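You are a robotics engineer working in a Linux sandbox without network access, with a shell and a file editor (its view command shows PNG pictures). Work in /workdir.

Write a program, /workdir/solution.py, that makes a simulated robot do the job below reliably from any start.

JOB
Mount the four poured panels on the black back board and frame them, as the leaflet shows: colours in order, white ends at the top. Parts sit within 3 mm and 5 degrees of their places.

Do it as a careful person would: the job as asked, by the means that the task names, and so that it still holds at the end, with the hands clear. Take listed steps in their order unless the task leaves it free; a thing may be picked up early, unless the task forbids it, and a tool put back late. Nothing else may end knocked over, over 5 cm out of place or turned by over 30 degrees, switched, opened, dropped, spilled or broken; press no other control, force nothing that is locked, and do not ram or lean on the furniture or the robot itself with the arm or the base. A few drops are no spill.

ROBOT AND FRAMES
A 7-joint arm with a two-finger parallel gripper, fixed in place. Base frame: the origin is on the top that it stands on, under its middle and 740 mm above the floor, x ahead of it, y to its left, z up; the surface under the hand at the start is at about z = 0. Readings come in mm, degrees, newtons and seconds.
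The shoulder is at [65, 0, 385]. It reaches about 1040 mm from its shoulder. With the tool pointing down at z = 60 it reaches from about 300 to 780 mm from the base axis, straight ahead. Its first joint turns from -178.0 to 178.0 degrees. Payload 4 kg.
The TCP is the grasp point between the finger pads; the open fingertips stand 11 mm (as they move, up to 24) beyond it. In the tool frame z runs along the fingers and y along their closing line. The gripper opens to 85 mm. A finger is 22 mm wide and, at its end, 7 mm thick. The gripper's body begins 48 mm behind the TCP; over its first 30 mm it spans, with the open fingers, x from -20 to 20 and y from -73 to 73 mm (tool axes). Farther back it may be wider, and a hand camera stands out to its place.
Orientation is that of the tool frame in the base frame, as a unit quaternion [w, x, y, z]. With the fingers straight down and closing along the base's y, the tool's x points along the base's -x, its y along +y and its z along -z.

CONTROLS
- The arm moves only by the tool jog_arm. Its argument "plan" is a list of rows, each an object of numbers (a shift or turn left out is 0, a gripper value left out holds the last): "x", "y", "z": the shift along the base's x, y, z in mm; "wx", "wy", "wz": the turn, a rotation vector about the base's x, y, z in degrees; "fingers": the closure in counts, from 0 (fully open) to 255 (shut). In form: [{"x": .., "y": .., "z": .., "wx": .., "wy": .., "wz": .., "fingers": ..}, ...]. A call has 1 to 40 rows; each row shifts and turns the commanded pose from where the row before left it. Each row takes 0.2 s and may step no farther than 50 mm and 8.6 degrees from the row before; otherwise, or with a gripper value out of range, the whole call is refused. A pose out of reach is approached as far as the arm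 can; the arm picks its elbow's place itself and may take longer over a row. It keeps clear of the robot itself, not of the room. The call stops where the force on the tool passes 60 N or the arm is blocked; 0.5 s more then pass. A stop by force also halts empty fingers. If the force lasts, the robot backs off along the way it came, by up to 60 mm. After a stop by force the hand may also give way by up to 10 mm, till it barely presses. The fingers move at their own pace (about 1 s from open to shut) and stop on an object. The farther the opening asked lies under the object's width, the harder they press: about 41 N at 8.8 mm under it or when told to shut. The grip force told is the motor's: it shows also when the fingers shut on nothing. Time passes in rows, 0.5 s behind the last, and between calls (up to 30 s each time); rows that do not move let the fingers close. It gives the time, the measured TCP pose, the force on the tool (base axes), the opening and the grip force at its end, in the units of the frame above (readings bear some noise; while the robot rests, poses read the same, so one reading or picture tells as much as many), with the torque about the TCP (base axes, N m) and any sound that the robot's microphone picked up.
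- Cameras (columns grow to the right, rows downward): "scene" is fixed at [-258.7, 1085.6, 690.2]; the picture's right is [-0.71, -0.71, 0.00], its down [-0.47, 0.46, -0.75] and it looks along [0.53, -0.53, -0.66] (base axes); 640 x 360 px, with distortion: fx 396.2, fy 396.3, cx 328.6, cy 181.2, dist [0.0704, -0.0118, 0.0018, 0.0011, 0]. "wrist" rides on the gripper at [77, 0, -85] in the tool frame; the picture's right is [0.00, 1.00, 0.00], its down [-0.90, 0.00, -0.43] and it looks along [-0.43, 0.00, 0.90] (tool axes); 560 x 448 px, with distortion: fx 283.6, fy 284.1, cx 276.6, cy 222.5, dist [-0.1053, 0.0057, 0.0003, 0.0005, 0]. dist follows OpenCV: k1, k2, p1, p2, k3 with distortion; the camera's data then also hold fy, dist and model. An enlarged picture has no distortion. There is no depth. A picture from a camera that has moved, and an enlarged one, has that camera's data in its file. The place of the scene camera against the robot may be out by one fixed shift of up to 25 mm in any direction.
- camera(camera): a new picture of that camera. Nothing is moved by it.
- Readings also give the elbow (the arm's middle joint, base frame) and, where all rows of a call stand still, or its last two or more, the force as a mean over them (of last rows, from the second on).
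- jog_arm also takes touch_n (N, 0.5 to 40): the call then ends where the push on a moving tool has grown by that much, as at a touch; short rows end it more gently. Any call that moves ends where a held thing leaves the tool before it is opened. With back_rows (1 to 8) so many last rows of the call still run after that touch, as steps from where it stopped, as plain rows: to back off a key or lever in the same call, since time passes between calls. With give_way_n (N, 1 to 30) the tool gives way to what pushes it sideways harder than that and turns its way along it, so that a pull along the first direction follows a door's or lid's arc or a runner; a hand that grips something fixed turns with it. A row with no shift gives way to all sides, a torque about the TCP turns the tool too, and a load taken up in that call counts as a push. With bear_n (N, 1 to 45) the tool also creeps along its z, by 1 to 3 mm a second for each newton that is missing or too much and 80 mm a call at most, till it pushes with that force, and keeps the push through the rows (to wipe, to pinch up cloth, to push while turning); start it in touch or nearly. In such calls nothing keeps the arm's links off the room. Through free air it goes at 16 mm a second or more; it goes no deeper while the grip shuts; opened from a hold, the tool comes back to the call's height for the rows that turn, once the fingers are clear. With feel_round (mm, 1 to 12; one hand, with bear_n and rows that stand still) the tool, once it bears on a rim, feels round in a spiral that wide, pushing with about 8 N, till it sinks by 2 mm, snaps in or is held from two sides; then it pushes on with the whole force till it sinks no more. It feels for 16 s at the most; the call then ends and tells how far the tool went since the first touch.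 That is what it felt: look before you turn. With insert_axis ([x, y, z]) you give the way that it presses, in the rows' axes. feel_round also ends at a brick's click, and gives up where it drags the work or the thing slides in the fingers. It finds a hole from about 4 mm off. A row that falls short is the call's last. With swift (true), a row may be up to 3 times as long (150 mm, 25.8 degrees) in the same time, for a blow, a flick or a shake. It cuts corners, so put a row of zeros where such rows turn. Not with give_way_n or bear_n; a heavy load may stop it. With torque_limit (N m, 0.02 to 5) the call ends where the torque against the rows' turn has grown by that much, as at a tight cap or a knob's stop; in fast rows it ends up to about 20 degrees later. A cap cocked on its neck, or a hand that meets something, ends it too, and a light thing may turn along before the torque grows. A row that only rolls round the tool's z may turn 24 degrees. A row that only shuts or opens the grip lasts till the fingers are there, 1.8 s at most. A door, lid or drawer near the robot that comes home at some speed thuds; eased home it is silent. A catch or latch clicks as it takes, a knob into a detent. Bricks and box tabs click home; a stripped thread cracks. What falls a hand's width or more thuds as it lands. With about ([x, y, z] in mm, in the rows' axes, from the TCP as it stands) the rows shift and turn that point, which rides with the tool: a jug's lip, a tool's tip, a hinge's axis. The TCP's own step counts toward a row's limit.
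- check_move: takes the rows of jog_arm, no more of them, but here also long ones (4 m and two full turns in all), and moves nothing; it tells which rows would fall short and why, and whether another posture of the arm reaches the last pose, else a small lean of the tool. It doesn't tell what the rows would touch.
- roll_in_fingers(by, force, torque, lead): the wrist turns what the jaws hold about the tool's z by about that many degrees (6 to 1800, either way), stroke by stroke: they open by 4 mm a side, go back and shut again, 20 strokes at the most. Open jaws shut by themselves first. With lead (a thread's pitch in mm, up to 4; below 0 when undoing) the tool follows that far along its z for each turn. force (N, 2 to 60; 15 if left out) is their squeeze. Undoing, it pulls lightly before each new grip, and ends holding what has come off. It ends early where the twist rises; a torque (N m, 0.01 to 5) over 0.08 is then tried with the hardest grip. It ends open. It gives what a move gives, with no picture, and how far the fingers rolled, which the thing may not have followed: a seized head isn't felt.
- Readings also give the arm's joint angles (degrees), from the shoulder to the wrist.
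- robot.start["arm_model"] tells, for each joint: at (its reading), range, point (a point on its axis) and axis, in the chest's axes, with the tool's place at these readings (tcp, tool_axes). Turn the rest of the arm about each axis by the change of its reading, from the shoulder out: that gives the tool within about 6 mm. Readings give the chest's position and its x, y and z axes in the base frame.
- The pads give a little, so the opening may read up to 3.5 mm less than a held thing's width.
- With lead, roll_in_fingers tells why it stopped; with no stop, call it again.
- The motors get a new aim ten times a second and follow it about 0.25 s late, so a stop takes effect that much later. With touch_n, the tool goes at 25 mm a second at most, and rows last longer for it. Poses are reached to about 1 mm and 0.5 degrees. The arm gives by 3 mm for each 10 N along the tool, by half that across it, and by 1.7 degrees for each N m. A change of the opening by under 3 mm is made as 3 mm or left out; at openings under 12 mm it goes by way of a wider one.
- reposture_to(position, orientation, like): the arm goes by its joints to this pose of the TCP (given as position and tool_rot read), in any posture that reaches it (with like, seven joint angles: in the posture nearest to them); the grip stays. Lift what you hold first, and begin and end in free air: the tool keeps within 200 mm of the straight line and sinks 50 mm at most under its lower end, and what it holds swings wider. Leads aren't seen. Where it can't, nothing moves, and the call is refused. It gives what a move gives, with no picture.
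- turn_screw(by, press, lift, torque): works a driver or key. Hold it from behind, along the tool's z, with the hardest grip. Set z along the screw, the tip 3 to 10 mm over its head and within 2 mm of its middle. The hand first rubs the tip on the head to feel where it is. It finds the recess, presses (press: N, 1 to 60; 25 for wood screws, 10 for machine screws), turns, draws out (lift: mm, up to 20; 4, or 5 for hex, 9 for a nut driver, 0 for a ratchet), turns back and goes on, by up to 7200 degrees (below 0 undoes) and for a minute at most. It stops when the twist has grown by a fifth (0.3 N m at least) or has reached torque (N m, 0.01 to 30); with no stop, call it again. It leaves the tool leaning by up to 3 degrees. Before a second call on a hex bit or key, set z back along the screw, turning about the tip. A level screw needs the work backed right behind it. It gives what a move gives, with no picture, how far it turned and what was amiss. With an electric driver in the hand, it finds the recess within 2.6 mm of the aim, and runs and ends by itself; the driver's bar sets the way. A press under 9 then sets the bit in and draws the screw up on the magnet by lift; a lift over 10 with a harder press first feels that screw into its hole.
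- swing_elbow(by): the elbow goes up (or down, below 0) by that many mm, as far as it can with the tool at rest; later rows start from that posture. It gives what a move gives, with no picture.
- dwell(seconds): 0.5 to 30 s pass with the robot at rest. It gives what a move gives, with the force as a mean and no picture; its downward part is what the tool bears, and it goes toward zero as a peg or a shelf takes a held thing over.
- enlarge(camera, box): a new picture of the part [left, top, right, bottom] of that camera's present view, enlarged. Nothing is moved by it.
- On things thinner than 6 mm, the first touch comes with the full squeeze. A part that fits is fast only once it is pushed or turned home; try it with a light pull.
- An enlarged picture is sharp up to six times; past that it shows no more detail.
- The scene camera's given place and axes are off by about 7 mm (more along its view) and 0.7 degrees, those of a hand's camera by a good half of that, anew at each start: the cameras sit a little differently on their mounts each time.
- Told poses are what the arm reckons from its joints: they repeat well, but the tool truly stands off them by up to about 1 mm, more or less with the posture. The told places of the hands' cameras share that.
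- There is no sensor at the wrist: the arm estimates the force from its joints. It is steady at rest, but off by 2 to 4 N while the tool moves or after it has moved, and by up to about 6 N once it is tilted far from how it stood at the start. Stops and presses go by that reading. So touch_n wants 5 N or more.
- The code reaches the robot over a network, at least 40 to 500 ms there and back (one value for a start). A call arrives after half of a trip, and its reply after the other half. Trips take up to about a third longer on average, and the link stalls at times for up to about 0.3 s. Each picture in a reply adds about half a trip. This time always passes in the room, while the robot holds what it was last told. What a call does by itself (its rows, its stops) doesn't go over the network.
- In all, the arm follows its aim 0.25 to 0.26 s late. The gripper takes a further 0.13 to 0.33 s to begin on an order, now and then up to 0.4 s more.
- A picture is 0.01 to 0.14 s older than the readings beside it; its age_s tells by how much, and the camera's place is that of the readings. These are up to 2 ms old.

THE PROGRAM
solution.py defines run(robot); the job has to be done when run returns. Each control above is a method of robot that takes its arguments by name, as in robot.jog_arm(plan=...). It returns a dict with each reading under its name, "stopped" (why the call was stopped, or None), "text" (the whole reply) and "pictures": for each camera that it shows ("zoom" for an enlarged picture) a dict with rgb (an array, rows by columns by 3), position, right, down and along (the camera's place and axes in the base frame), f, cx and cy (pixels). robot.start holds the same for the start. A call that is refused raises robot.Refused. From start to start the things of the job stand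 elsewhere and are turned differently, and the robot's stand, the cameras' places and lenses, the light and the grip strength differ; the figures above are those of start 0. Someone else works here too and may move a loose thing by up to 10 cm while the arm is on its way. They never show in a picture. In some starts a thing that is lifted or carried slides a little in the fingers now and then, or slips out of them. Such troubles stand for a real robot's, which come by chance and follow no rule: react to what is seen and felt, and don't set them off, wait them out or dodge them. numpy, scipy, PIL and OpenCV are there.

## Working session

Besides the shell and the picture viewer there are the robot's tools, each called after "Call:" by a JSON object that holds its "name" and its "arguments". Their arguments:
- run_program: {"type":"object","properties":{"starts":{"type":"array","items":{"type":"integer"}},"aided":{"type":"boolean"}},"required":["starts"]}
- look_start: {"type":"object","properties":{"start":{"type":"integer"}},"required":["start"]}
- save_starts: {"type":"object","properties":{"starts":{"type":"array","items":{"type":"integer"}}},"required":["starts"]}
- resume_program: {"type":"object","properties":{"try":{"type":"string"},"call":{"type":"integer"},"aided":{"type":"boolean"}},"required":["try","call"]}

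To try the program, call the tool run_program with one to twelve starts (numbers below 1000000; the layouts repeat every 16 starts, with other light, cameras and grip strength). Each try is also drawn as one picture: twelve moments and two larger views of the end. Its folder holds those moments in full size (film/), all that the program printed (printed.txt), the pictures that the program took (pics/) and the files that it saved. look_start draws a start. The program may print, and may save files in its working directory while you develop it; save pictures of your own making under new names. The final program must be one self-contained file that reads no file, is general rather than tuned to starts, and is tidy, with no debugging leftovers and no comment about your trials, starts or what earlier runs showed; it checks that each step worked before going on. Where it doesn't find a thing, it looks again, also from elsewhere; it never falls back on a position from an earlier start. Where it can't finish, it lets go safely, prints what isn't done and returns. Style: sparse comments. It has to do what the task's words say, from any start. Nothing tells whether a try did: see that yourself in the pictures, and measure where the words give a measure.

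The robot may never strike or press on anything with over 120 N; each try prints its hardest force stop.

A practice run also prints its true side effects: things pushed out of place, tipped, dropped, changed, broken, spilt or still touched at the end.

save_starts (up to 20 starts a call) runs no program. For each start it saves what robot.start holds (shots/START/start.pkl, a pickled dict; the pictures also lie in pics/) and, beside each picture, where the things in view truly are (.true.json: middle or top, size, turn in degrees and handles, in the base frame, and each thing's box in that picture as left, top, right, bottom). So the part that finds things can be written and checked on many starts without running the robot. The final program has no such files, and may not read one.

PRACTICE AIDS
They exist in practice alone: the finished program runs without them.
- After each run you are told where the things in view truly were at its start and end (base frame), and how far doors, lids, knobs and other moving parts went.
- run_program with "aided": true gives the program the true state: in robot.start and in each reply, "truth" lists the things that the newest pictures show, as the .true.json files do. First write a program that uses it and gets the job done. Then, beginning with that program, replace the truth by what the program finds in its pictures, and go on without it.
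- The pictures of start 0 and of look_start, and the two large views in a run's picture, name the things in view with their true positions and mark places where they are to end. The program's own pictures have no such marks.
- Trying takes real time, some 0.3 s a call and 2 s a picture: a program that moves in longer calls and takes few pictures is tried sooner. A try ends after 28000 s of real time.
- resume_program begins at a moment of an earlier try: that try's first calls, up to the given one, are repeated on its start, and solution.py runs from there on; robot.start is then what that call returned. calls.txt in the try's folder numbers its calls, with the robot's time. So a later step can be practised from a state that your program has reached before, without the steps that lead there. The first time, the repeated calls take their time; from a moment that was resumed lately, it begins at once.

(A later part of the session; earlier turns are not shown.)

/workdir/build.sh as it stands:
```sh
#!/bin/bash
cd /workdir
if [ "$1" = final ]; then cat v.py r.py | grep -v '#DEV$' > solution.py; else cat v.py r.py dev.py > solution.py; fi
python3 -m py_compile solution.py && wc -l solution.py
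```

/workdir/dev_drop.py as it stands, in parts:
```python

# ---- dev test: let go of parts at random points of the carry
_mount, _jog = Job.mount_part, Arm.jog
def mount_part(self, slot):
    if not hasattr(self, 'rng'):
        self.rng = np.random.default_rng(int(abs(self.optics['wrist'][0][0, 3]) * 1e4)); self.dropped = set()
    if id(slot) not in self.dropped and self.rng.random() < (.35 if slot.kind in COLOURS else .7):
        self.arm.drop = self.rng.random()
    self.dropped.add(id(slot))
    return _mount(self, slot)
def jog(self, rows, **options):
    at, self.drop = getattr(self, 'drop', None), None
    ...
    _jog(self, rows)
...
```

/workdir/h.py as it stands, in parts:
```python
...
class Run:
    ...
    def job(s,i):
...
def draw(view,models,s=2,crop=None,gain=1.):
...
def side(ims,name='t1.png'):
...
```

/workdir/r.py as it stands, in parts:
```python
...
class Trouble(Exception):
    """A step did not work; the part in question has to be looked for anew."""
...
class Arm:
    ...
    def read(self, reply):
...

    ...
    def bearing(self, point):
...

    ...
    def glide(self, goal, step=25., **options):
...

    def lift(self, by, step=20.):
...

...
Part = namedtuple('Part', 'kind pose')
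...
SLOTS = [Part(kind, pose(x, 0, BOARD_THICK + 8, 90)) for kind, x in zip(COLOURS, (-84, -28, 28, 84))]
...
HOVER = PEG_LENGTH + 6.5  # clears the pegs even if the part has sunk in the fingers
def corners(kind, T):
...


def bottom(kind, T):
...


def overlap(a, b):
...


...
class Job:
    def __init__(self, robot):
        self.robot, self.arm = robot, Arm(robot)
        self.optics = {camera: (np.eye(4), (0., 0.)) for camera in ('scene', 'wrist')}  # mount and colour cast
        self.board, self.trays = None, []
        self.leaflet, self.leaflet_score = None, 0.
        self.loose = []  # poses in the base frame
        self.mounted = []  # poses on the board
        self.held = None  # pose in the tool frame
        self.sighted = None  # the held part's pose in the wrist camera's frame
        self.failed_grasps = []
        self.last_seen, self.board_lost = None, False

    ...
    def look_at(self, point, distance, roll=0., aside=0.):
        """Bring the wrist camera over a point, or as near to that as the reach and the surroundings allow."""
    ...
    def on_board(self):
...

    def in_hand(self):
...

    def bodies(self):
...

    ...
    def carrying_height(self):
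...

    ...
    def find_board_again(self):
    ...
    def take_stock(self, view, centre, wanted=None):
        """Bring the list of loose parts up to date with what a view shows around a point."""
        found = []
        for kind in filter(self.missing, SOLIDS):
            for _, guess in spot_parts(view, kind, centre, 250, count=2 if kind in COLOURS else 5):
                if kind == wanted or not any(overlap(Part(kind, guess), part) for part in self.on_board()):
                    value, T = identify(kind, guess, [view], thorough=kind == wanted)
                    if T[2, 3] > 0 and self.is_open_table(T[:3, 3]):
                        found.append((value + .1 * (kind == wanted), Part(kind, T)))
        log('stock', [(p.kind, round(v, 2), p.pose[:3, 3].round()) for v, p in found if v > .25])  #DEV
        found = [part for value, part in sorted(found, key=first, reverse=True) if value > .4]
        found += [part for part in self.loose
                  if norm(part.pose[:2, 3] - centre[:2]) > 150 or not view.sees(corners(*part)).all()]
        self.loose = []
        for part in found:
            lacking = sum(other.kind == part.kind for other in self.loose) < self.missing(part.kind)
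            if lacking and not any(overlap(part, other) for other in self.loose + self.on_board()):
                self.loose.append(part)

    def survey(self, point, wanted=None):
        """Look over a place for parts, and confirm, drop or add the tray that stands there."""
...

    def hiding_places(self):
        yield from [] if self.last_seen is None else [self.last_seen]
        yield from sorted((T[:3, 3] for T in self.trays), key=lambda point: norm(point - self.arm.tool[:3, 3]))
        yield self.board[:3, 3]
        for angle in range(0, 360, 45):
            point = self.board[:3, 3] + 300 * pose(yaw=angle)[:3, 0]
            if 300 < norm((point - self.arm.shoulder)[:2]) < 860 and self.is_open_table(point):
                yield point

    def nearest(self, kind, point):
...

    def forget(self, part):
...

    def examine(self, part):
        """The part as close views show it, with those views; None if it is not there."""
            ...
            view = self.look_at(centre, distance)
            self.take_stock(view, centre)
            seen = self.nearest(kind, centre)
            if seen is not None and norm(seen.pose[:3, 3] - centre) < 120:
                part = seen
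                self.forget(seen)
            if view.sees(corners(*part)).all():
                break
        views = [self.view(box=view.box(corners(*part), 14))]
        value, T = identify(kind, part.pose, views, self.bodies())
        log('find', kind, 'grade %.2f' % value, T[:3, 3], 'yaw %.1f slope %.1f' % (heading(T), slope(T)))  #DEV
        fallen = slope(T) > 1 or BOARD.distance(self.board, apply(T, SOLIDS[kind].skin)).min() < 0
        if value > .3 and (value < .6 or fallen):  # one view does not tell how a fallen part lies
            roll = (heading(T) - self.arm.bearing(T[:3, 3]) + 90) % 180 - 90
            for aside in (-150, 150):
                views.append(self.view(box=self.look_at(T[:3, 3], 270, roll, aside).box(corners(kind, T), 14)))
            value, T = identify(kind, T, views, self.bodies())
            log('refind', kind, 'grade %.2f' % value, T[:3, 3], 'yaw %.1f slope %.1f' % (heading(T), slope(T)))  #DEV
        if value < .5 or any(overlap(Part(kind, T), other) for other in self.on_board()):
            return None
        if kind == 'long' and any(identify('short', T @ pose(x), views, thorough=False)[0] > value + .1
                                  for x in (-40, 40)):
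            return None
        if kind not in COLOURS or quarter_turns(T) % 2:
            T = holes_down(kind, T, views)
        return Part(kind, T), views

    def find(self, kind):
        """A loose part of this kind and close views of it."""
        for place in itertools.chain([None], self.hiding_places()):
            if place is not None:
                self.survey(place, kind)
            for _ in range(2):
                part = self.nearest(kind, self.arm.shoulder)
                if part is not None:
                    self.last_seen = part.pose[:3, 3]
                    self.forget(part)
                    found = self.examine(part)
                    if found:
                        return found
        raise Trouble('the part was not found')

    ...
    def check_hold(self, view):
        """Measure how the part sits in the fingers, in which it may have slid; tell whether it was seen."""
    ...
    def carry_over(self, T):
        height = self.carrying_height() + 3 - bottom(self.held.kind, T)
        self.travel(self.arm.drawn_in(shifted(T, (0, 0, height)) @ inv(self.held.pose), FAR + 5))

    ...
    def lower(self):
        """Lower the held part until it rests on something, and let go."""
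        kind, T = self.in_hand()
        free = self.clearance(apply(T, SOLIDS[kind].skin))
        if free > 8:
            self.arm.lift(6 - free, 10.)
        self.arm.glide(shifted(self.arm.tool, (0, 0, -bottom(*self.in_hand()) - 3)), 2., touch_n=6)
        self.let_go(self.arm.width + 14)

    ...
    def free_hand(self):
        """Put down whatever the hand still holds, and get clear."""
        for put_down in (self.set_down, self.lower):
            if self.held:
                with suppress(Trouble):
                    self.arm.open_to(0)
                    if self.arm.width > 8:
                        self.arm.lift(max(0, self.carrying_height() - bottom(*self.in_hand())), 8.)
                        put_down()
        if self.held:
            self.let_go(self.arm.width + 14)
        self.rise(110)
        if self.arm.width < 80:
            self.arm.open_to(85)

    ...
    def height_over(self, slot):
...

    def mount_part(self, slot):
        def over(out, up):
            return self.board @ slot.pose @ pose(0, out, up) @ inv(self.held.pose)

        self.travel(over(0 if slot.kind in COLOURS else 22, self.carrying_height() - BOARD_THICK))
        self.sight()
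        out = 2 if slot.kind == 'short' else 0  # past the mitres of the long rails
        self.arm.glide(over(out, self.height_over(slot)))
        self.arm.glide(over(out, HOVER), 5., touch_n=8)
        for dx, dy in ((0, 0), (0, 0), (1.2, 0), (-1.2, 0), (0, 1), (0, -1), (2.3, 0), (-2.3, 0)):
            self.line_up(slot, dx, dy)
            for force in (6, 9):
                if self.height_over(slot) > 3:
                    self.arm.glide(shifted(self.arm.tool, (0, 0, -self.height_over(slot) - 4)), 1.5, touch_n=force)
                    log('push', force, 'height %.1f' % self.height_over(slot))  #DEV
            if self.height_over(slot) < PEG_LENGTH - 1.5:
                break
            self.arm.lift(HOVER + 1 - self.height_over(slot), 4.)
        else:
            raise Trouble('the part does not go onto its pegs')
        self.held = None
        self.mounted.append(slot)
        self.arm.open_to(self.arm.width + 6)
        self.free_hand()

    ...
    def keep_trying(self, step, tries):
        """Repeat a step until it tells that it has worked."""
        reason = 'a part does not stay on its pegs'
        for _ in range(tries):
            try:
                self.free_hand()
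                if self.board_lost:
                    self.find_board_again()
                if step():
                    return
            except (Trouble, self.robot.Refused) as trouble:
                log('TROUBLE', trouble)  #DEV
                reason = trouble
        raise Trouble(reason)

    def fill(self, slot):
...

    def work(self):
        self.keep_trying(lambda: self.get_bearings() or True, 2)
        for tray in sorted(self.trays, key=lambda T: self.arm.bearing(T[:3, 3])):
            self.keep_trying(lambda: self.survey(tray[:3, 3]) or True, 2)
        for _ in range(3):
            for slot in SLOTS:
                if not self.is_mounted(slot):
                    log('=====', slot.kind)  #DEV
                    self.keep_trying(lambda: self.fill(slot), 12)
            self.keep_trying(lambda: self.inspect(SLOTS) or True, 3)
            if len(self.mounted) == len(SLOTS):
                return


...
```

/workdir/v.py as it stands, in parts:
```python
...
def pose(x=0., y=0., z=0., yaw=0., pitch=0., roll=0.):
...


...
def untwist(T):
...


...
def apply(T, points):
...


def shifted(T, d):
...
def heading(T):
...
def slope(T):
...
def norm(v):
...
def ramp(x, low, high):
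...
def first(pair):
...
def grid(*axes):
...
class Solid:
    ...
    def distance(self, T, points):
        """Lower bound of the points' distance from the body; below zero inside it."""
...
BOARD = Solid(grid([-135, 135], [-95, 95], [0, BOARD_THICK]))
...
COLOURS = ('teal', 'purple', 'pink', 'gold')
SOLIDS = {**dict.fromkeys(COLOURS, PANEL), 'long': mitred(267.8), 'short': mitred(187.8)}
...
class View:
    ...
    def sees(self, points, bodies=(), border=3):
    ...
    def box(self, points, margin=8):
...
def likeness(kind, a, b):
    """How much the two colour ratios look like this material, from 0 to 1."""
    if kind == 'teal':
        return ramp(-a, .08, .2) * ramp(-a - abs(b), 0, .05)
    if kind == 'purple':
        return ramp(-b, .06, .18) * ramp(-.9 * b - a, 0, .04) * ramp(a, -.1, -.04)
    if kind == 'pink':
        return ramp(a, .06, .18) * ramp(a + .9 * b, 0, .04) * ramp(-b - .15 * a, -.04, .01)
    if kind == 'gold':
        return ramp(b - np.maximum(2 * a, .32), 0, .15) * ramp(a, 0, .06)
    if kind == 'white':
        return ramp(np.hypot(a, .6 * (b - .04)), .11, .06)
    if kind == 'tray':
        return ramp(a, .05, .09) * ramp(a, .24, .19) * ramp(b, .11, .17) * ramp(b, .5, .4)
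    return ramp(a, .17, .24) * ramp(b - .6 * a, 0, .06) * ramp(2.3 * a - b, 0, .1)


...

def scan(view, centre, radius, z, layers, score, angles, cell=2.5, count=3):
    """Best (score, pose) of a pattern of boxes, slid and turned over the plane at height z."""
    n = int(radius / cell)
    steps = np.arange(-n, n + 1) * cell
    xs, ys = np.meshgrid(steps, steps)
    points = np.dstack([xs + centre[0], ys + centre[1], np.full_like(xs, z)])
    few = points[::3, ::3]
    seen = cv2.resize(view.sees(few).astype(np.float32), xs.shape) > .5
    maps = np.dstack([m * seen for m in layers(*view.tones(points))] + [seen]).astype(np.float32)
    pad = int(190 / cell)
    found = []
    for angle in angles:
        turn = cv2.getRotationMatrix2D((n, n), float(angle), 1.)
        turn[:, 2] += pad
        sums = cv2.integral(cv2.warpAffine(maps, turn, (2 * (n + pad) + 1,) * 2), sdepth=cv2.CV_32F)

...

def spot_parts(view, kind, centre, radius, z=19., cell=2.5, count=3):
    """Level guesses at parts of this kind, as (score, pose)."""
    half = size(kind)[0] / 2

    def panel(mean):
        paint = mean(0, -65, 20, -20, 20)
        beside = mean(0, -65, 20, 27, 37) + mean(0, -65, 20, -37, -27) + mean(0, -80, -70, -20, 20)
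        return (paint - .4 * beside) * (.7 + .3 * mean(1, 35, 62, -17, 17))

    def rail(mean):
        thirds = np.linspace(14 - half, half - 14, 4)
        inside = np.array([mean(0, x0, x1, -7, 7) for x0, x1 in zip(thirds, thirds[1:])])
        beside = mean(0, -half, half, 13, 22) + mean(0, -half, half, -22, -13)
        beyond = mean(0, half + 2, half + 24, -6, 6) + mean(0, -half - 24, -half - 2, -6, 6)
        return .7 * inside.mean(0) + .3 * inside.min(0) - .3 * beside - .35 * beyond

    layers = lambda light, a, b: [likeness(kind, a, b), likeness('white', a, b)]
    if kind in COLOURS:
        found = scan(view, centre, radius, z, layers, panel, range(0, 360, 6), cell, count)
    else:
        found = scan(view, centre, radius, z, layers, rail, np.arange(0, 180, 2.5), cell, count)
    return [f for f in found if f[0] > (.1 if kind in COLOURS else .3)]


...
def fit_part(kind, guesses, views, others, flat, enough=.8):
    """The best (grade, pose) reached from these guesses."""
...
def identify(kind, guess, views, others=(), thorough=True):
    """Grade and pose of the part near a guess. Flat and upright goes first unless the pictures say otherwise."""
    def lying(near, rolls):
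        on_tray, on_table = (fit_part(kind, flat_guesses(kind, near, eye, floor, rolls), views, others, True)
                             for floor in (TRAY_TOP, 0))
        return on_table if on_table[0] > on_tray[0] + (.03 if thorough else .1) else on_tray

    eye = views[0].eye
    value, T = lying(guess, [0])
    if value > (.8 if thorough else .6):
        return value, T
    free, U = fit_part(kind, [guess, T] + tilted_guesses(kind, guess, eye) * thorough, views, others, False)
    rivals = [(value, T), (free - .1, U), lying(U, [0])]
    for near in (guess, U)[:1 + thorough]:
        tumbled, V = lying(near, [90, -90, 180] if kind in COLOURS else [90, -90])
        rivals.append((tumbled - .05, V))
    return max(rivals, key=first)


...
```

View /workdir/t1.png

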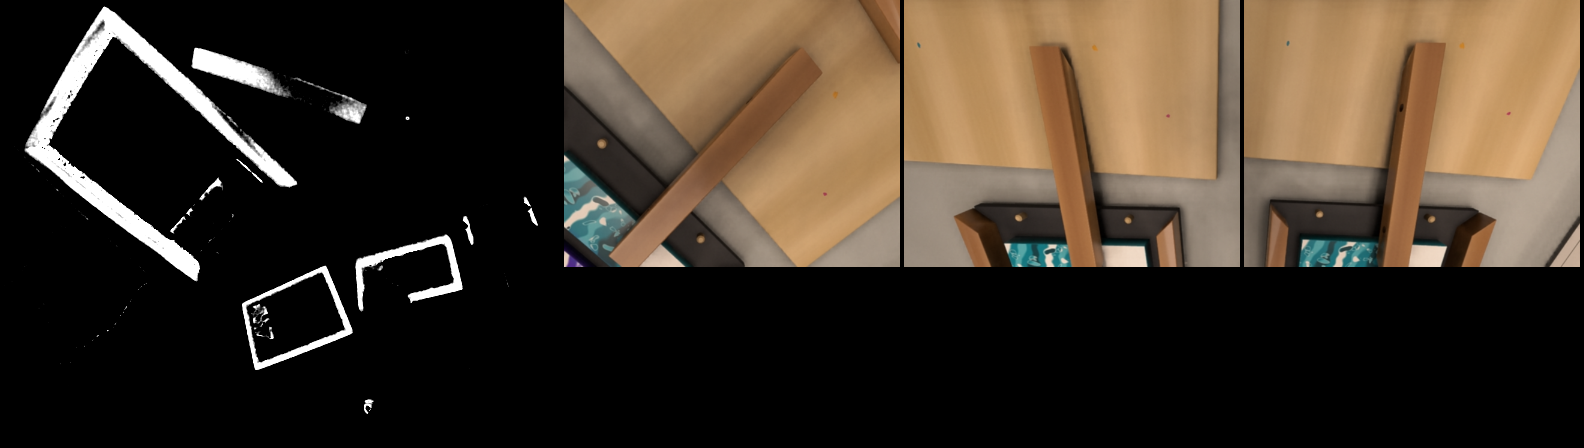

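```bash
cd /workdir && cp r.py r_v7.py && cp v.py v_v7.py && python3 - <<'E'
v=open('v.py').read(); r=open('r.py').read()
def rep(s,a,b):
    assert s.count(a)==1,(s.count(a),a); return s.replace(a,b)
v=rep(v,'''    return ramp(a, .17, .24) * ramp(b - .6 * a, 0, .06) * ramp(2.3 * a - b, 0, .1)
''','''    oak = ramp(a, .17, .24) * ramp(2.3 * a - b, 0, .1)
    glaring = ramp(a, .11, .17) * ramp(1.55 * a - b, 0, .05)
    return np.maximum(oak, glaring) * ramp(b - .6 * a, 0, .06)
''')
v=rep(v,"def scan(view, centre, radius, z, layers, score, angles, cell=2.5, count=3):","def scan(view, centre, radius, z, layers, score, angles, cell=2.5, count=3, ignored=()):")
v=rep(v,"view.sees(few).astype","view.sees(few, ignored).astype")
v=rep(v,"def spot_parts(view, kind, centre, radius, z=19., cell=2.5, count=3):","def spot_parts(view, kind, centre, radius, count, ignored=(), z=19., cell=2.5):")
v=rep(v,"np.arange(0, 180, 2.5), cell, count)","np.arange(0, 180, 2.5), cell, count, ignored)")
v=rep(v,'''    rivals = [(value, T), (free - .1, U), lying(U, [0])]
''','''    if thorough:
        slid = [U @ pose(x) for x in (0, -10, 10, -20, 20, -30, 30)]
        free, U = max((free, U), fit_part(kind, slid, views, others, False), key=first)
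    rivals = [(value, T), (free - .1, U), lying(U, [0])]
''')
r=rep(r,'''        found = []
        for kind in filter(self.missing, SOLIDS):
            for _, guess in spot_parts(view, kind, centre, 250, count=2 if kind in COLOURS else 5):
''','''        found = []
        frame = [(SOLIDS[kind], T) for kind, T in self.on_board() if kind not in COLOURS]
        for kind in filter(self.missing, SOLIDS):
            for _, guess in spot_parts(view, kind, centre, 250, 2 if kind in COLOURS else 5, frame):
''')
r=rep(r,"self.look_at(T[:3, 3], 270, roll, aside).box(corners(kind, T), 14)","self.look_at(T[:3, 3], 270, roll, aside).box(corners(kind, T), 35)")
open('v.py','w').write(v); open('r.py','w').write(r)
E
./build.sh; cat > tv14.py <<'E'
from h import *
import time
R2=Run('029_start64'); v=R2.view(383); j=R2.job(383); j.mounted=SLOTS[:7]
j.trays=[pose(584,500,0,-79),pose(25,500,0,90)]
if norm(j.on_board()[6].pose[:2,3]-[269,631])>20: j.mounted=SLOTS[:6]+SLOTS[7:]
t=time.time(); j.take_stock(v,np.array([397,440,20.])); j.take_stock(v,np.array([397,440,20.]),'short'); print(time.time()-t,[(p.kind,untwist(p.pose)) for p in j.loose])
R=Run('029_start281'); j=R.job(339); j.mounted=SLOTS[:6]
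vs=[R.view(n) for n in (339,342,345)]
val,T=identify('short',pose(491,445,19,4.6),vs[:1],j.bodies()); print(val,T[:3,3],heading(T),slope(T),time.time()-t)
val,T=identify('short',T,vs,j.bodies()); print(val,T[:3,3],heading(T),slope(T),time.time()-t)
side([cv2.resize(draw(v,[(SOLIDS['short'],T)],2),None,fx=.45,fy=.45,interpolation=cv2.INTER_AREA) for v in vs])
E
python3 tv14.py
```

```text
1628 solution.py
stock ((short, 0.71, [445. 484.  15.]), (short, 0.48, [476. 211.  20.]), (short, 0.28, [288. 273.  20.]), (short, 0.45, [421. 519.  17.]))
stock ((short, 0.81, [445. 484.  15.]), (short, 0.57, [424. 515.   8.]), (short, 0.81, [445. 484.  15.]))
9.59755802154541 [('short', array([444.94, 484.01,  15.34,  49.6 ,  93.57,  93.58]))]
0.47845238012623537 [453.14 442.    20.17] 4.822967720023922 99.63183570418097 11.28059720993042
0.39391767331270877 [458.2  445.43  30.01] 4.3600352819661 89.81060333507699 15.594289779663086
```

View /workdir/t1.png

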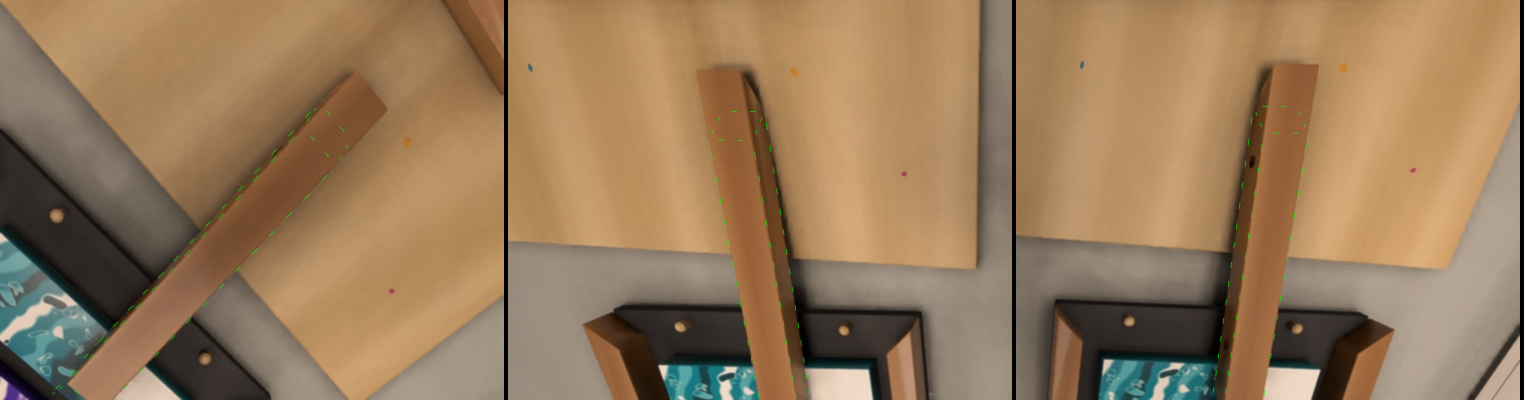

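```bash
cd /workdir && python3 - <<'E'
v=open('v.py').read(); r=open('r.py').read()
def rep(s,a,b):
    assert s.count(a)==1,(s.count(a),a); return s.replace(a,b)
v=rep(v,'''        slid = [U @ pose(x) for x in (0, -10, 10, -20, 20, -30, 30)]
''','''        slid = [U @ pose(x, roll=roll) for x, roll in grid([0, -8, 8, -16, 16, -26, 26], [0, 180][:2 - (kind in COLOURS)])]
''')
r=rep(r,"views = [self.view(box=view.box(corners(*part), 14))]","views = [self.view(box=view.box(corners(*part), 24))]")
open('v.py','w').write(v); open('r.py','w').write(r)
E
./build.sh; python3 tv14.py | tail -2
```

```text
1628 solution.py
0.5404337629286204 [474.62 445.76  21.68] 4.350514779362117 90.98887171103748 11.760684728622437
0.6740305108155227 [473.46 446.59  28.02] 4.356951875271814 90.20355340733089 16.40781831741333
```

```bash
cd /workdir && for f in runs/02[1-39]_*/log.txt; do awk -v f=$f '/^grasp/{g=$2; n=0} /^hold/{n++; if($2<.56) print substr(f,6,12), g, n, substr($0,1,110)}' $f; done | head -30; cat runs/02[1-39]_*/log.txt | grep -c '^hold'; echo descents touched:; for f in runs/02[1-39]_*/log.txt; do awk -v f=$f '/^grasp/{m=($2=="mount"); c=0} /^fit_board/{c++} /touch_n.: 8/ && m && c==1 && /stopped/{print substr(f,6,12), substr($0,1,90)}' $f; done
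```

```text
021_start48/ bring 1 hold 0.43 steady 0.43 sunk 0.27  [ 0.   -0.52  0.26  0.   -0.02  0.08]
021_start48/ bring 2 hold 0.47 steady 0.47 sunk 0.39  [ 0.   -0.69  0.06  0.   -0.    0.11]
022_start57/ bring 1 hold 0.42 steady 0.42 sunk 0.46  [ 0.01 -1.02 -0.21  0.    0.01  0.34]
022_start57/ bring 2 hold 0.49 steady 0.49 sunk 0.45  [ 0.   -0.87  0.1   0.   -0.01  0.31]
022_start61/ bring 1 hold 0.41 steady 0.41 sunk 0.28  [ 0.   -0.43  0.27  0.    0.02  0.17]
022_start61/ bring 2 hold 0.43 steady 0.43 sunk 0.28  [ 0.   -0.86  0.2   0.    0.01  0.14]
023_start65/ bring 1 hold 0.48 steady 0.48 sunk 0.46  [ 0.   -0.04  0.11 -0.   -0.08  0.02]
023_start65/ bring 2 hold 0.44 steady 0.44 sunk 0.33  [ 0.    0.13  0.27  0.   -0.03  0.  ]
023_start65/ bring 1 hold 0.54 steady 0.54 sunk 0.54  [-0.    0.18 -0.37  0.    0.07 -0.02]
023_start65/ bring 2 hold 0.47 steady 0.40 sunk 0.39 kept 0.39  [ 0.  0.  0. -0.  0.  0.]
023_start65/ bring 1 hold 0.39 steady 0.39 sunk 0.39  [ 0.   -0.1  -0.1   0.   -0.19 -0.02]
023_start65/ bring 2 hold 0.41 steady 0.41 sunk 0.41  [ 0.   -0.23 -0.31  0.   -0.22 -0.03]
023_start65/ bring 1 hold 0.39 steady 0.39 sunk 0.39  [ 0.   -0.15 -0.39  0.   -0.23 -0.03]
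023_start65/ bring 2 hold 0.40 steady 0.40 sunk 0.41  [ 0.   -0.35 -0.28  0.   -0.21 -0.03]
023_start65/ bring 1 hold 0.40 steady 0.40 sunk 0.40  [ 0.   -0.04 -0.42  0.   -0.09 -0.02]
023_start65/ bring 2 hold 0.41 steady 0.41 sunk 0.41  [ 0.   -0.12 -0.14  0.   -0.09 -0.02]
023_start65/ bring 1 hold 0.40 steady 0.40 sunk 0.39  [ 0.   -0.23 -0.17  0.   -0.01 -0.03]
023_start65/ bring 2 hold 0.41 steady 0.41 sunk 0.41  [ 0.   -0.44 -0.41  0.   -0.02 -0.04]
023_start65/ bring 1 hold 0.38 steady 0.38 sunk 0.38  [ 0.   -0.24  0.11  0.    0.1  -0.03]
023_start65/ bring 2 hold 0.40 steady 0.40 sunk 0.40  [-0.   -0.04 -0.35  0.    0.13 -0.02]
023_start65/ bring 1 hold 0.39 steady 0.39 sunk 0.39  [ 0.   -0.2  -0.34  0.   -0.11 -0.03]
023_start65/ bring 2 hold 0.40 steady 0.40 sunk 0.41  [ 0.   -0.33 -0.27  0.   -0.14 -0.03]
023_start65/ bring 1 hold 0.40 steady 0.40 sunk 0.40  [ 0.   -0.15 -0.14  0.   -0.15 -0.03]
023_start65/ bring 2 hold 0.41 steady 0.41 sunk 0.41  [ 0.   -0.18 -0.42  0.   -0.15 -0.02]
023_start65/ bring 1 hold 0.40 steady 0.40 sunk 0.39  [ 0.    0.06 -0.43  0.   -0.2  -0.01]
023_start65/ bring 2 hold 0.41 steady 0.41 sunk 0.41  [ 0.   -0.11 -0.4   0.   -0.22 -0.02]
023_start65/ bring 1 hold 0.39 steady 0.39 sunk 0.39  [-0.   -0.02 -0.3   0.    0.2  -0.02]
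023_start65/ bring 2 hold 0.39 steady 0.39 sunk 0.39  [-0.   -0.11 -0.28  0.    0.08 -0.02]
023_start68/ bring 1 hold 0.51 steady 0.37 sunk 0.29 SLID [ 35.77  -2.57   6.5    0.64 -18.77  -6.04]
029_start205 mount 2 hold 0.48 steady 0.33 sunk 0.24 kept 0.04 SLID [-37.96   1.5  -17.02   0.   -19.01  -1.08]
1104
descents touched:
029_start281    #363 jog 5 {'touch_n': 8} t 610.20 [433.8, 452.0, 70.2] F [1.2, -0.6, -0.2] w 16.10 40.
```

```bash
cd /workdir && python3 - <<'E'
r=open('r.py').read()
def rep(s,a,b):
    assert s.count(a)==1,(s.count(a),a); return s.replace(a,b)
r=rep(r,'''        if value < .5 or any(overlap(Part(kind, T), other) for other in self.on_board()):
            return None
''','''        within = [BOARD.distance(self.board, T[:3, 3]) < 0] + [overlap(Part(kind, T), part) for part in self.on_board()]
        if value < .5 or any(within):
            return None
''')
r=rep(r,'''        """A loose part of this kind and close views of it."""
        for place in itertools.chain([None], self.hiding_places()):
            if place is not None:
                self.survey(place, kind)
            for _ in range(2):
                part = self.nearest(kind, self.arm.shoulder)
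                if part is not None:
                    self.last_seen = part.pose[:3, 3]
                    self.forget(part)
                    found = self.examine(part)
                    if found:
                        return found
''','''        """A loose part of this kind and close views of it; the one that was handled last comes first."""
        for place in itertools.chain([None], self.hiding_places()):
            if place is not None:
                self.survey(place, kind)
            for _ in range(1 if place is None else 2):
                part = self.nearest(kind, self.arm.shoulder if self.last_seen is None else self.last_seen)
                if part is not None:
                    self.last_seen = part.pose[:3, 3] if self.last_seen is None else self.last_seen
                    self.forget(part)
                    found = self.examine(part)
                    if found:
                        self.last_seen = found[0].pose[:3, 3]
                        return found
''')
r=rep(r,'''        height = self.carrying_height() + 3 - bottom(self.held.kind, T)
''','''        height = max(self.carrying_height() + 3, bottom(*self.in_hand())) - bottom(self.held.kind, T)
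''')
r=rep(r,'''            self.arm.lift(6 - free, 10.)
''','''            self.arm.glide(shifted(self.arm.tool, (0, 0, 6 - free)), 5., touch_n=8)
''')
r=rep(r,'''                        self.arm.lift(max(0, self.carrying_height() - bottom(*self.in_hand())), 8.)
''','''                        hanging = 0 if self.check_hold(self.view()) else 80  # a part that is not seen may dangle
                        self.arm.lift(max(0, self.carrying_height() + hanging - bottom(*self.in_hand())), 10.)
''')
r=rep(r,'''        self.arm.glide(over(out, HOVER), 5., touch_n=8)
''','''        if self.arm.glide(over(out, HOVER), 5., touch_n=8) and self.height_over(slot) > HOVER + 2:
            self.free_hand()
            self.last_seen = apply(self.board, slot.pose[:3, 3])
            self.survey(self.last_seen, slot.kind)
            raise Trouble('something lies in the way')
''')
r=rep(r,'''        self.held = None
        self.mounted.append(slot)
        self.arm.open_to''','''        self.held = self.last_seen = None
        self.mounted.append(slot)
        self.arm.open_to''')
r=rep(r,'''        for _ in range(tries):
            try:
                self.free_hand()
                if self.board_lost:
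                    self.find_board_again()
''','''        for attempt in range(tries):
            try:
                self.free_hand()
                if self.board_lost:
                    self.find_board_again()
                if attempt % 4 == 3:
                    self.survey_trays()
''')
r=rep(r,'''        for tray in sorted(self.trays, key=lambda T: self.arm.bearing(T[:3, 3])):
            self.keep_trying(lambda: self.survey(tray[:3, 3]) or True, 2)
''','''        self.keep_trying(lambda: self.survey_trays() or True, 2)
''')
r=rep(r,'''    def hiding_places(self):''','''    def survey_trays(self):
        for tray in sorted(self.trays, key=lambda T: self.arm.bearing(T[:3, 3])):
            self.survey(tray[:3, 3])

    def hiding_places(self):''')
r=rep(r,"self.keep_trying(lambda: self.fill(slot), 12)","self.keep_trying(lambda: self.fill(slot), 14)")
open('r.py','w').write(r)
E
./build.sh; grep -n 'last_seen' r.py
```

```text
1640 solution.py
195:        self.last_seen, self.board_lost = None, False
453:        yield from [] if self.last_seen is None else [self.last_seen]
507:                part = self.nearest(kind, self.arm.shoulder if self.last_seen is None else self.last_seen)
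509:                    self.last_seen = part.pose[:3, 3] if self.last_seen is None else self.last_seen
513:                        self.last_seen = found[0].pose[:3, 3]
744:        self.last_seen = part.pose[:3, 3]
798:            self.last_seen = apply(self.board, slot.pose[:3, 3])
799:            self.survey(self.last_seen, slot.kind)
812:        self.held = self.last_seen = None
```

```bash
cd /workdir && sed -i '/self.last_seen = part.pose\[:3, 3\] if self.last_seen is None else self.last_seen/d' r.py && cat v.py r.py dev.py dev_drop.py > solution.py && python3 -m py_compile solution.py
```

```text
(no output)
```

Call:
{"name": "run_program", "arguments": {"starts": [65,68,69,301,304,311]}}

```text
start 65: the program ran to its end; ended at 1602 s after 810 calls; force stops 0; side effects: none; picture: runs/030_start65/film.png
truly, at the start (base frame, mm): black back board middle [305.0, 527.0, 10.0], turned 178.0 degrees; long oak rail middle [680.0, 517.0, 20.0], turned -90.0 degrees; long oak rail middle [551.0, 489.0, 20.0], turned 89.0 degrees; short oak rail middle [625.0, 501.0, 20.0], turned 87.0 degrees; short oak rail middle [501.0, 530.0, 20.0], turned 88.0 degrees; teal poured panel middle [-55.0, 443.0, 17.0], turned 98.0 degrees; purple poured panel middle [88.0, 672.0, 14.0], turned -86.0 degrees; pink poured panel middle [-64.0, 577.0, 17.0], turned -8.0 degrees; gold poured panel middle [79.0, 398.0, 17.0], turned 15.0 degrees; picture leaflet middle [405.0, 185.0, 133.0], turned -178.0 degrees
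truly, at the end (base frame, mm): black back board middle [306.0, 527.0, 10.0], turned 178.0 degrees; long oak rail middle [89.0, 501.0, 20.0], turned 105.0 degrees; long oak rail middle [303.0, 440.0, 22.0], turned -2.0 degrees; short oak rail middle [625.0, 501.0, 20.0], turned 87.0 degrees; short oak rail middle [501.0, 530.0, 20.0], turned 88.0 degrees; teal poured panel middle [390.0, 525.0, 19.0], turned 178.0 degrees; purple poured panel middle [334.0, 526.0, 19.0], turned 178.0 degrees; pink poured panel middle [278.0, 528.0, 19.0], turned 178.0 degrees; gold poured panel middle [222.0, 530.0, 19.0], turned 178.0 degrees; panel board middle [29.0, 501.0, 5.0], turned 179.0 degrees; clean stir stick middle [-211.0, 246.0, 99.0], turned 81.0 degrees; clean stir stick middle [-243.0, 273.0, 99.0], turned -159.0 degrees; stick pot middle [-235.0, 250.0, 65.0], turned -90.0 degrees
truly, parts that move: gold bottle lid turns from 0 (shut) to 150 (open) degrees: 0 at the start, 0 to 0 on the way, 0 at the end; berry bottle lid turns from 0 (shut) to 150 (open) degrees: 0 at the start, 0 to 0 on the way, 0 at the end
Stopped: the arm fell short
Not mounted: long rail, short rail, short rail

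start 68: the program ran to its end; ended at 779 s after 568 calls; force stops 0; side effects: none; picture: runs/030_start68/film.png
truly, at the start (base frame, mm): black back board middle [503.0, 280.0, 10.0], turned -95.0 degrees; long oak rail middle [500.0, -76.0, 20.0], turned 180.0 degrees; long oak rail middle [500.0, 32.0, 20.0], turned 180.0 degrees; short oak rail middle [500.0, -22.0, 20.0], turned 0.0 degrees; short oak rail middle [502.0, 94.0, 20.0], turned -4.0 degrees; teal poured panel middle [424.0, 657.0, 17.0], turned -9.0 degrees; purple poured panel middle [574.0, 513.0, 17.0], turned 86.0 degrees; pink poured panel middle [543.0, 611.0, 17.0], turned 61.0 degrees; gold poured panel middle [409.0, 504.0, 17.0], turned -119.0 degrees; picture leaflet middle [195.0, 328.0, 133.0], turned 97.0 degrees; panel board middle [498.0, 568.0, 5.0], turned 86.0 degrees
truly, at the end (base frame, mm): black back board middle [503.0, 279.0, 10.0], turned -95.0 degrees; long oak rail middle [589.0, 271.0, 22.0], turned 85.0 degrees; long oak rail middle [416.0, 287.0, 22.0], turned -95.0 degrees; short oak rail middle [491.0, 153.0, 22.0], turned -5.0 degrees; short oak rail middle [514.0, 405.0, 22.0], turned 175.0 degrees; teal poured panel middle [495.0, 195.0, 19.0], turned 85.0 degrees; purple poured panel middle [500.0, 251.0, 19.0], turned 85.0 degrees; pink poured panel middle [506.0, 306.0, 19.0], turned 85.0 degrees; gold poured panel middle [511.0, 362.0, 19.0], turned 85.0 degrees; picture leaflet middle [195.0, 328.0, 133.0], turned 97.0 degrees; panel board middle [498.0, 569.0, 5.0], turned 86.0 degrees; rail board middle [500.0, 5.0, 5.0], turned 90.0 degrees
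All four panels are mounted and framed.

start 69: the program ran to its end; ended at 1131 s after 393 calls; force stops 0; side effects: none; picture: runs/030_start69/film.png
truly, at the start (base frame, mm): black back board middle [474.0, 213.0, 10.0], turned -2.0 degrees; long oak rail middle [500.0, -126.0, 20.0], turned -180.0 degrees; long oak rail middle [500.0, -18.0, 20.0], turned -180.0 degrees; short oak rail middle [500.0, -72.0, 20.0], turned 0.0 degrees; short oak rail middle [500.0, 58.0, 20.0], turned 9.0 degrees; teal poured panel middle [411.0, 567.0, 17.0], turned -85.0 degrees; purple poured panel middle [651.0, 464.0, 17.0], turned -161.0 degrees; pink poured panel middle [556.0, 596.0, 17.0], turned 70.0 degrees; gold poured panel middle [411.0, 405.0, 17.0], turned -32.0 degrees; rail board middle [500.0, -45.0, 5.0], turned 90.0 degrees; picture leaflet middle [196.0, 311.0, 133.0], turned 93.0 degrees
truly, at the end (base frame, mm): black back board middle [475.0, 213.0, 10.0], turned -2.0 degrees; long oak rail middle [495.0, 106.0, 8.0], turned 178.0 degrees; long oak rail middle [472.0, 127.0, 22.0], turned -2.0 degrees; short oak rail middle [500.0, -72.0, 20.0], turned 0.0 degrees; short oak rail middle [500.0, 58.0, 20.0], turned 9.0 degrees; teal poured panel middle [559.0, 210.0, 19.0], turned 178.0 degrees; purple poured panel middle [503.0, 212.0, 19.0], turned 178.0 degrees; pink poured panel middle [447.0, 214.0, 19.0], turned 178.0 degrees; gold poured panel middle [391.0, 215.0, 19.0], turned 178.0 degrees; picture leaflet middle [196.0, 311.0, 133.0], turned 93.0 degrees; panel board middle [495.0, 525.0, 5.0], turned 95.0 degrees; rail board middle [500.0, -45.0, 5.0], turned 90.0 degrees
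truly, parts that move: teal bottle lid turns from 0 (shut) to 150 (open) degrees: 0 at the start, 0 to 0 on the way, 0 at the end
Stopped: no grasp reaches the part
Not mounted: long rail, short rail, short rail

start 301: the program ran to its end; ended at 748 s after 233 calls; force stops 0; side effects: none; picture: runs/030_start301/film.png
truly, at the start (base frame, mm): black back board middle [309.0, 471.0, 10.0], turned -83.0 degrees; long oak rail middle [675.0, 504.0, 20.0], turned 100.0 degrees; long oak rail middle [557.0, 512.0, 20.0], turned -91.0 degrees; short oak rail middle [611.0, 511.0, 20.0], turned 89.0 degrees; short oak rail middle [503.0, 513.0, 20.0], turned -91.0 degrees; teal poured panel middle [-50.0, 401.0, 17.0], turned -3.0 degrees; purple poured panel middle [124.0, 626.0, 17.0], turned 170.0 degrees; pink poured panel middle [6.0, 616.0, 17.0], turned -154.0 degrees; gold poured panel middle [97.0, 421.0, 17.0], turned -176.0 degrees; picture leaflet middle [431.0, 172.0, 133.0], turned -173.0 degrees; rail board middle [584.0, 512.0, 5.0], turned 179.0 degrees
truly, at the end (base frame, mm): black back board middle [305.0, 481.0, 10.0], turned -83.0 degrees; long oak rail middle [675.0, 504.0, 20.0], turned 100.0 degrees; long oak rail middle [557.0, 512.0, 20.0], turned -91.0 degrees; short oak rail middle [611.0, 511.0, 20.0], turned 89.0 degrees; short oak rail middle [503.0, 513.0, 20.0], turned -91.0 degrees; teal poured panel middle [295.0, 564.0, 19.0], turned -84.0 degrees; purple poured panel middle [302.0, 517.0, 26.0], turned -85.0 degrees; pink poured panel middle [6.0, 616.0, 17.0], turned -154.0 degrees; gold poured panel middle [97.0, 421.0, 17.0], turned -176.0 degrees; panel board middle [41.0, 497.0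, 5.0], turned -176.0 degrees; rail board middle [584.0, 512.0, 5.0], turned 179.0 degrees
truly, parts that move: medium pump slides from 0 (shut) to 18 (open) mm: -0 at the start, -0 to -0 on the way, -0 at the end
Stopped: no grasp reaches the part
Not mounted: purple panel, pink panel, gold panel, long rail, long rail, short rail, short rail

start 304: the program ran to its end; ended at 935 s after 530 calls; force stops 0; side effects: none; picture: runs/030_start304/film.png
truly, at the start (base frame, mm): black back board middle [287.0, 504.0, 10.0], turned -82.0 degrees; long oak rail middle [664.0, 516.0, 20.0], turned -79.0 degrees; long oak rail middle [558.0, 495.0, 20.0], turned -79.0 degrees; short oak rail middle [611.0, 506.0, 20.0], turned 101.0 degrees; short oak rail middle [482.0, 507.0, 20.0], turned -61.0 degrees; teal poured panel middle [-25.0, 420.0, 17.0], turned 0.0 degrees; purple poured panel middle [89.0, 650.0, 17.0], turned 69.0 degrees; pink poured panel middle [-69.0, 635.0, 17.0], turned 131.0 degrees; gold poured panel middle [54.0, 427.0, 17.0], turned 10.0 degrees; panel board middle [25.0, 500.0, 5.0], turned 180.0 degrees; clean stir stick middle [-211.0, 246.0, 99.0], turned 80.0 degrees; clean stir stick middle [-251.0, 231.0, 99.0], turned -42.0 degrees; stick pot middle [-235.0, 250.0, 65.0], turned -90.0 degrees; pump collar middle [-235.0, 100.0, 199.0], turned -90.0 degrees
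truly, at the end (base frame, mm): black back board middle [286.0, 506.0, 10.0], turned -82.0 degrees; long oak rail middle [200.0, 494.0, 22.0], turned -82.0 degrees; long oak rail middle [372.0, 518.0, 22.0], turned 98.0 degrees; short oak rail middle [304.0, 380.0, 22.0], turned 8.0 degrees; short oak rail middle [268.0, 631.0, 22.0], turned -172.0 degrees; teal poured panel middle [274.0, 589.0, 19.0], turned -82.0 degrees; purple poured panel middle [283.0, 533.0, 19.0], turned -82.0 degrees; pink poured panel middle [290.0, 478.0, 19.0], turned -82.0 degrees; gold poured panel middle [298.0, 423.0, 19.0], turned -82.0 degrees; picture leaflet middle [406.0, 177.0, 133.0], turned 172.0 degrees; rail board middle [584.0, 500.0, 5.0], turned -169.0 degrees; panel board middle [25.0, 500.0, 5.0], turned 180.0 degrees
truly, parts that move: medium pump slides from 0 (shut) to 18 (open) mm: -0 at the start, -0 to -0 on the way, -0 at the end; gold bottle lid turns from 0 (shut) to 150 (open) degrees: 0 at the start, 0 to 0 on the way, 0 at the end; berry bottle lid turns from 0 (shut) to 150 (open) degrees: 0 at the start, 0 to 0 on the way, 0 at the end; violet bottle lid turns from 0 (shut) to 150 (open) degrees: 0 at the start, 0 to 0 on the way, 0 at the end
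All four panels are mounted and framed.

start 311: the program ran to its end; ended at 735 s after 445 calls; force stops 0; side effects: none; picture: runs/030_start311/film.png
truly, at the start (base frame, mm): black back board middle [310.0, 470.0, 10.0], turned -180.0 degrees; long oak rail middle [671.0, 494.0, 20.0], turned -91.0 degrees; long oak rail middle [563.0, 496.0, 20.0], turned -91.0 degrees; short oak rail middle [621.0, 532.0, 20.0], turned -102.0 degrees; short oak rail middle [509.0, 497.0, 20.0], turned -91.0 degrees; teal poured panel middle [-73.0, 408.0, 17.0], turned -3.0 degrees; purple poured panel middle [94.0, 570.0, 17.0], turned -116.0 degrees; pink poured panel middle [-89.0, 568.0, 17.0], turned -22.0 degrees; gold poured panel middle [75.0, 420.0, 17.0], turned 180.0 degrees; panel board middle [25.0, 500.0, 5.0], turned 180.0 degrees; picture leaflet middle [432.0, 207.0, 133.0], turned 177.0 degrees; rail board middle [590.0, 495.0, 5.0], turned 179.0 degrees
truly, at the end (base frame, mm): black back board middle [311.0, 469.0, 10.0], turned -180.0 degrees; long oak rail middle [311.0, 557.0, 22.0], turned -180.0 degrees; long oak rail middle [311.0, 382.0, 22.0], turned 0.0 degrees; short oak rail middle [184.0, 469.0, 22.0], turned -90.0 degrees; short oak rail middle [438.0, 470.0, 22.0], turned 90.0 degrees; teal poured panel middle [395.0, 469.0, 19.0], turned -180.0 degrees; purple poured panel middle [339.0, 469.0, 19.0], turned 180.0 degrees; pink poured panel middle [283.0, 470.0, 19.0], turned 180.0 degrees; gold poured panel middle [227.0, 469.0, 19.0], turned -180.0 degrees; picture leaflet middle [432.0, 207.0, 133.0], turned 177.0 degrees; panel board middle [25.0, 500.0, 5.0], turned -180.0 degrees; rail board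 middle [590.0, 495.0, 5.0], turned 179.0 degrees
truly, parts that move: medium pump slides from 0 (shut) to 18 (open) mm: -0 at the start, -0 to -0 on the way, -0 at the end; gold bottle lid turns from 0 (shut) to 150 (open) degrees: 0 at the start, 0 to 0 on the way, 0 at the end; berry bottle lid turns from 0 (shut) to 150 (open) degrees: 0 at the start, 0 to 0 on the way, 0 at the end; teal bottle lid turns from 0 (shut) to 150 (open) degrees: 0 at the start, 0 to 0 on the way, 0 at the end
All four panels are mounted and framed.
```

```bash
cd /workdir; for s in 65 69 301; do grep -n 'TROUBLE\|^=====\|^find\|^refind\|^grasp\|^spot.*wrist' runs/030_start$s/log.txt | cut -c1-140 | awk '/:spot/{l=$0;next} {if(l&&/TROUBLE/)print l; l=""; print}' > o_$s.txt; done; awk '/===== long/{n++} n>=2' o_65.txt | head -34; echo; awk '/===== long/{n++} n>=1' o_69.txt | head -26; echo;  awk '/===== purple/{n++} n>=1' o_301.txt | head -18
```

```text
888:===== long
894:find long grade 0.56 [ 48.33 464.74  25.47] yaw 135.3 slope 5.5
897:TROUBLE the arm fell short
908:find long grade 0.64 [ 48.73 462.92  20.46] yaw 134.5 slope 0.1
913:grasp mount (180.00, 35.00, 0.00, 0.00, 0.00, 3.00) opening 30.80 cost 7 slack 165 roll -134 margin 106
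932:TROUBLE test drop 0.84 at [218. 579.  72.]
952:find long grade 0.69 [ 88.73 501.41  19.95] yaw -75.4 slope 0.0
957:grasp mount (180.00, 35.00, 0.00, 0.00, 0.00, 3.00) opening 30.80 cost 5 slack 166 roll 17 margin 166
976:TROUBLE the arm fell short
1006:find long grade 0.68 [ 89.65 501.72  19.82] yaw -75.3 slope 0.0
1011:grasp mount (180.00, 35.00, 0.00, 0.00, 0.00, 3.00) opening 30.80 cost 5 slack 166 roll 17 margin 166
1030:TROUBLE the arm fell short
1050:find long grade 0.69 [ 89.69 501.09  19.99] yaw -75.2 slope 0.0
1055:grasp mount (180.00, 35.00, 0.00, 0.00, 0.00, 3.00) opening 30.80 cost 5 slack 166 roll 17 margin 166
1074:TROUBLE the arm fell short
1094:find long grade 0.69 [ 90.02 501.16  19.94] yaw -75.0 slope 0.0
1099:grasp mount (180.00, 35.00, 0.00, 0.00, 0.00, 3.00) opening 30.80 cost 5 slack 166 roll 17 margin 166
1118:TROUBLE the arm fell short
1138:find long grade 0.69 [ 90.11 501.18  20.  ] yaw -75.0 slope 0.0
1143:grasp mount (180.00, 35.00, 0.00, 0.00, 0.00, 3.00) opening 30.80 cost 5 slack 166 roll 17 margin 166
1162:TROUBLE the arm fell short
1192:find long grade 0.68 [ 89.59 501.94  20.02] yaw -75.5 slope 0.0
1197:grasp mount (180.00, 35.00, 0.00, 0.00, 0.00, 3.00) opening 30.80 cost 5 slack 165 roll 17 margin 165
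1216:TROUBLE the arm fell short
1236:find long grade 0.69 [ 90.01 501.28  19.88] yaw -75.0 slope 0.0
1241:grasp mount (180.00, 35.00, 0.00, 0.00, 0.00, 3.00) opening 30.80 cost 5 slack 166 roll 17 margin 166
1260:TROUBLE the arm fell short
1280:find long grade 0.69 [ 89.61 501.58  19.99] yaw -75.5 slope 0.0
1285:grasp mount (180.00, 35.00, 0.00, 0.00, 0.00, 3.00) opening 30.80 cost 5 slack 166 roll 17 margin 166
1304:TROUBLE the arm fell short
1324:find long grade 0.69 [ 88.76 501.79  19.78] yaw -75.6 slope 0.0
1329:grasp mount (180.00, 35.00, 0.00, 0.00, 0.00, 3.00) opening 30.80 cost 5 slack 166 roll 17 margin 166
1348:TROUBLE the arm fell short
1378:find long grade 0.69 [ 89.13 501.66  19.9 ] yaw -75.3 slope 0.0

389:===== long
395:find long grade 0.74 [498.71 -17.87  20.03] yaw -0.0 slope 0.0
400:grasp mount (0.00, 35.00, 0.00, 0.00, 0.00, 3.00) opening 30.80 cost 33 slack 201 roll 2 margin 187
452:===== long
458:find long grade 0.77 [ 498.86 -126.05   19.79] yaw -0.0 slope 0.0
463:grasp mount (0.00, 35.00, 0.00, 0.00, 0.00, 3.00) opening 30.80 cost 2 slack 211 roll 15 margin 185
482:TROUBLE test drop 0.49 at [520. 153.  70.]
493:find long grade 0.05 [486.43 155.69  19.95] yaw -1.9 slope 0.0
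503:find long grade 0.77 [493.83 105.6    8.05] yaw 177.9 slope 90.0
512:refind long grade 0.72 [493.86 105.51   8.89] yaw 177.8 slope 90.1
530:spot cost 13 [588.12 433.41  22.47] -163.01 bend 55 roll -10 wrist [651.68 166.69 180.02]
531:TROUBLE no grasp reaches the part
537:find long grade 0.77 [494.05 105.45   7.88] yaw 177.9 slope 90.0
546:refind long grade 0.73 [493.99 105.55   8.88] yaw 177.8 slope 90.0
563:spot cost 13 [588.12 433.41  22.47] -163.01 bend 55 roll -10 wrist [651.68 166.69 180.02]
564:TROUBLE no grasp reaches the part
580:find long grade 0.77 [493.72 105.51   7.85] yaw 177.9 slope 90.0
589:refind long grade 0.66 [493.84 105.37   9.19] yaw 177.8 slope 90.1
606:spot cost 13 [588.24 433.22  22.47] -163.02 bend 55 roll -10 wrist [651.71 166.47 180.02]
607:TROUBLE no grasp reaches the part
613:find long grade 0.77 [494.02 105.44   7.97] yaw 177.9 slope 90.0
622:refind long grade 0.75 [493.99 105.44   8.82] yaw 177.8 slope 90.1
640:spot cost 13 [588.24 433.22  22.47] -163.02 bend 55 roll -10 wrist [651.71 166.47 180.02]
641:TROUBLE no grasp reaches the part
647:find long grade 0.77 [494.02 105.67   8.01] yaw 177.9 slope 90.0
656:refind long grade 0.71 [494.05 105.46   9.  ] yaw 177.8 slope 90.0

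121:===== purple
127:find purple grade 0.81 [123.09 626.39  16.66] yaw -99.5 slope 0.0
130:grasp mount (180.00, 0.00, 0.00, 0.00, 0.00, 3.00) opening 56.50 cost 6 slack 72 roll -4 margin 72
149:TROUBLE test drop 0.94 at [305. 500.  68.]
160:find purple grade 0.83 [303.17 504.02  26.49] yaw 6.4 slope 22.5
169:refind purple grade 0.81 [303.27 504.18  27.26] yaw 6.4 slope 21.8
172:grasp bring nearer (0.00, 0.00, 20.00, 12.00, 20.00, 12.80) opening 78.10 cost 86 slack 162 roll -46 margin 162
186:TROUBLE stopped in row 1: the held thing left the tool; the commanded pose is now the measured one
194:find purple grade 0.77 [301.15 513.53  26.75] yaw 7.5 slope 16.3
203:refind purple grade 0.79 [301.46 513.22  26.28] yaw 7.0 slope 15.7
206:grasp bring nearer (0.00, -44.75, 30.00, 12.00, 30.00, 12.80) opening 85 cost 122 slack 179 roll -42 margin 179
221:TROUBLE the fingers did not close on the part
238:find purple grade 0.78 [301.34 517.52  26.13] yaw 4.7 slope 20.6
247:refind purple grade 0.77 [300.98 517.57  26.9 ] yaw 5.2 slope 19.8
250:TROUBLE no grasp reaches the part
256:find purple grade 0.81 [300.83 517.49  27.03] yaw 5.5 slope 20.8
265:refind purple grade 0.76 [300.99 517.47  27.11] yaw 5.1 slope 19.8
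268:TROUBLE no grasp reaches the part
```

```bash
cd /workdir && grep -n 'grasp turn over\|fell short' runs/030_start65/log.txt | cut -c1-120 | head -5; L=$(grep -n 'grasp turn over' runs/030_start65/log.txt | head -1 | cut -d: -f1); sed -n "$L,1030p" runs/030_start65/log.txt | grep ' jog \|^grasp\|TROUBLE\|^=====' | sed 's/ F \[[^]]*\]//; s/{.touch_n.: [0-9]*}//; s/ t [0-9.]*//' | cut -c1-120 | awk '{k=$0; sub(/.*J \[/,"",k); split(k,a,","); if(/jog/){ if((a[5]-p5)^2+(a[7]-p7)^2>150) print; p5=a[5];p7=a[7]} else print}' | head -60
```

```text
528:TROUBLE the arm fell short
572:TROUBLE the arm fell short
659:TROUBLE the arm fell short
703:TROUBLE the arm fell short
747:TROUBLE the arm fell shortsed: -e expression #1, char 1: unknown command: ','
```

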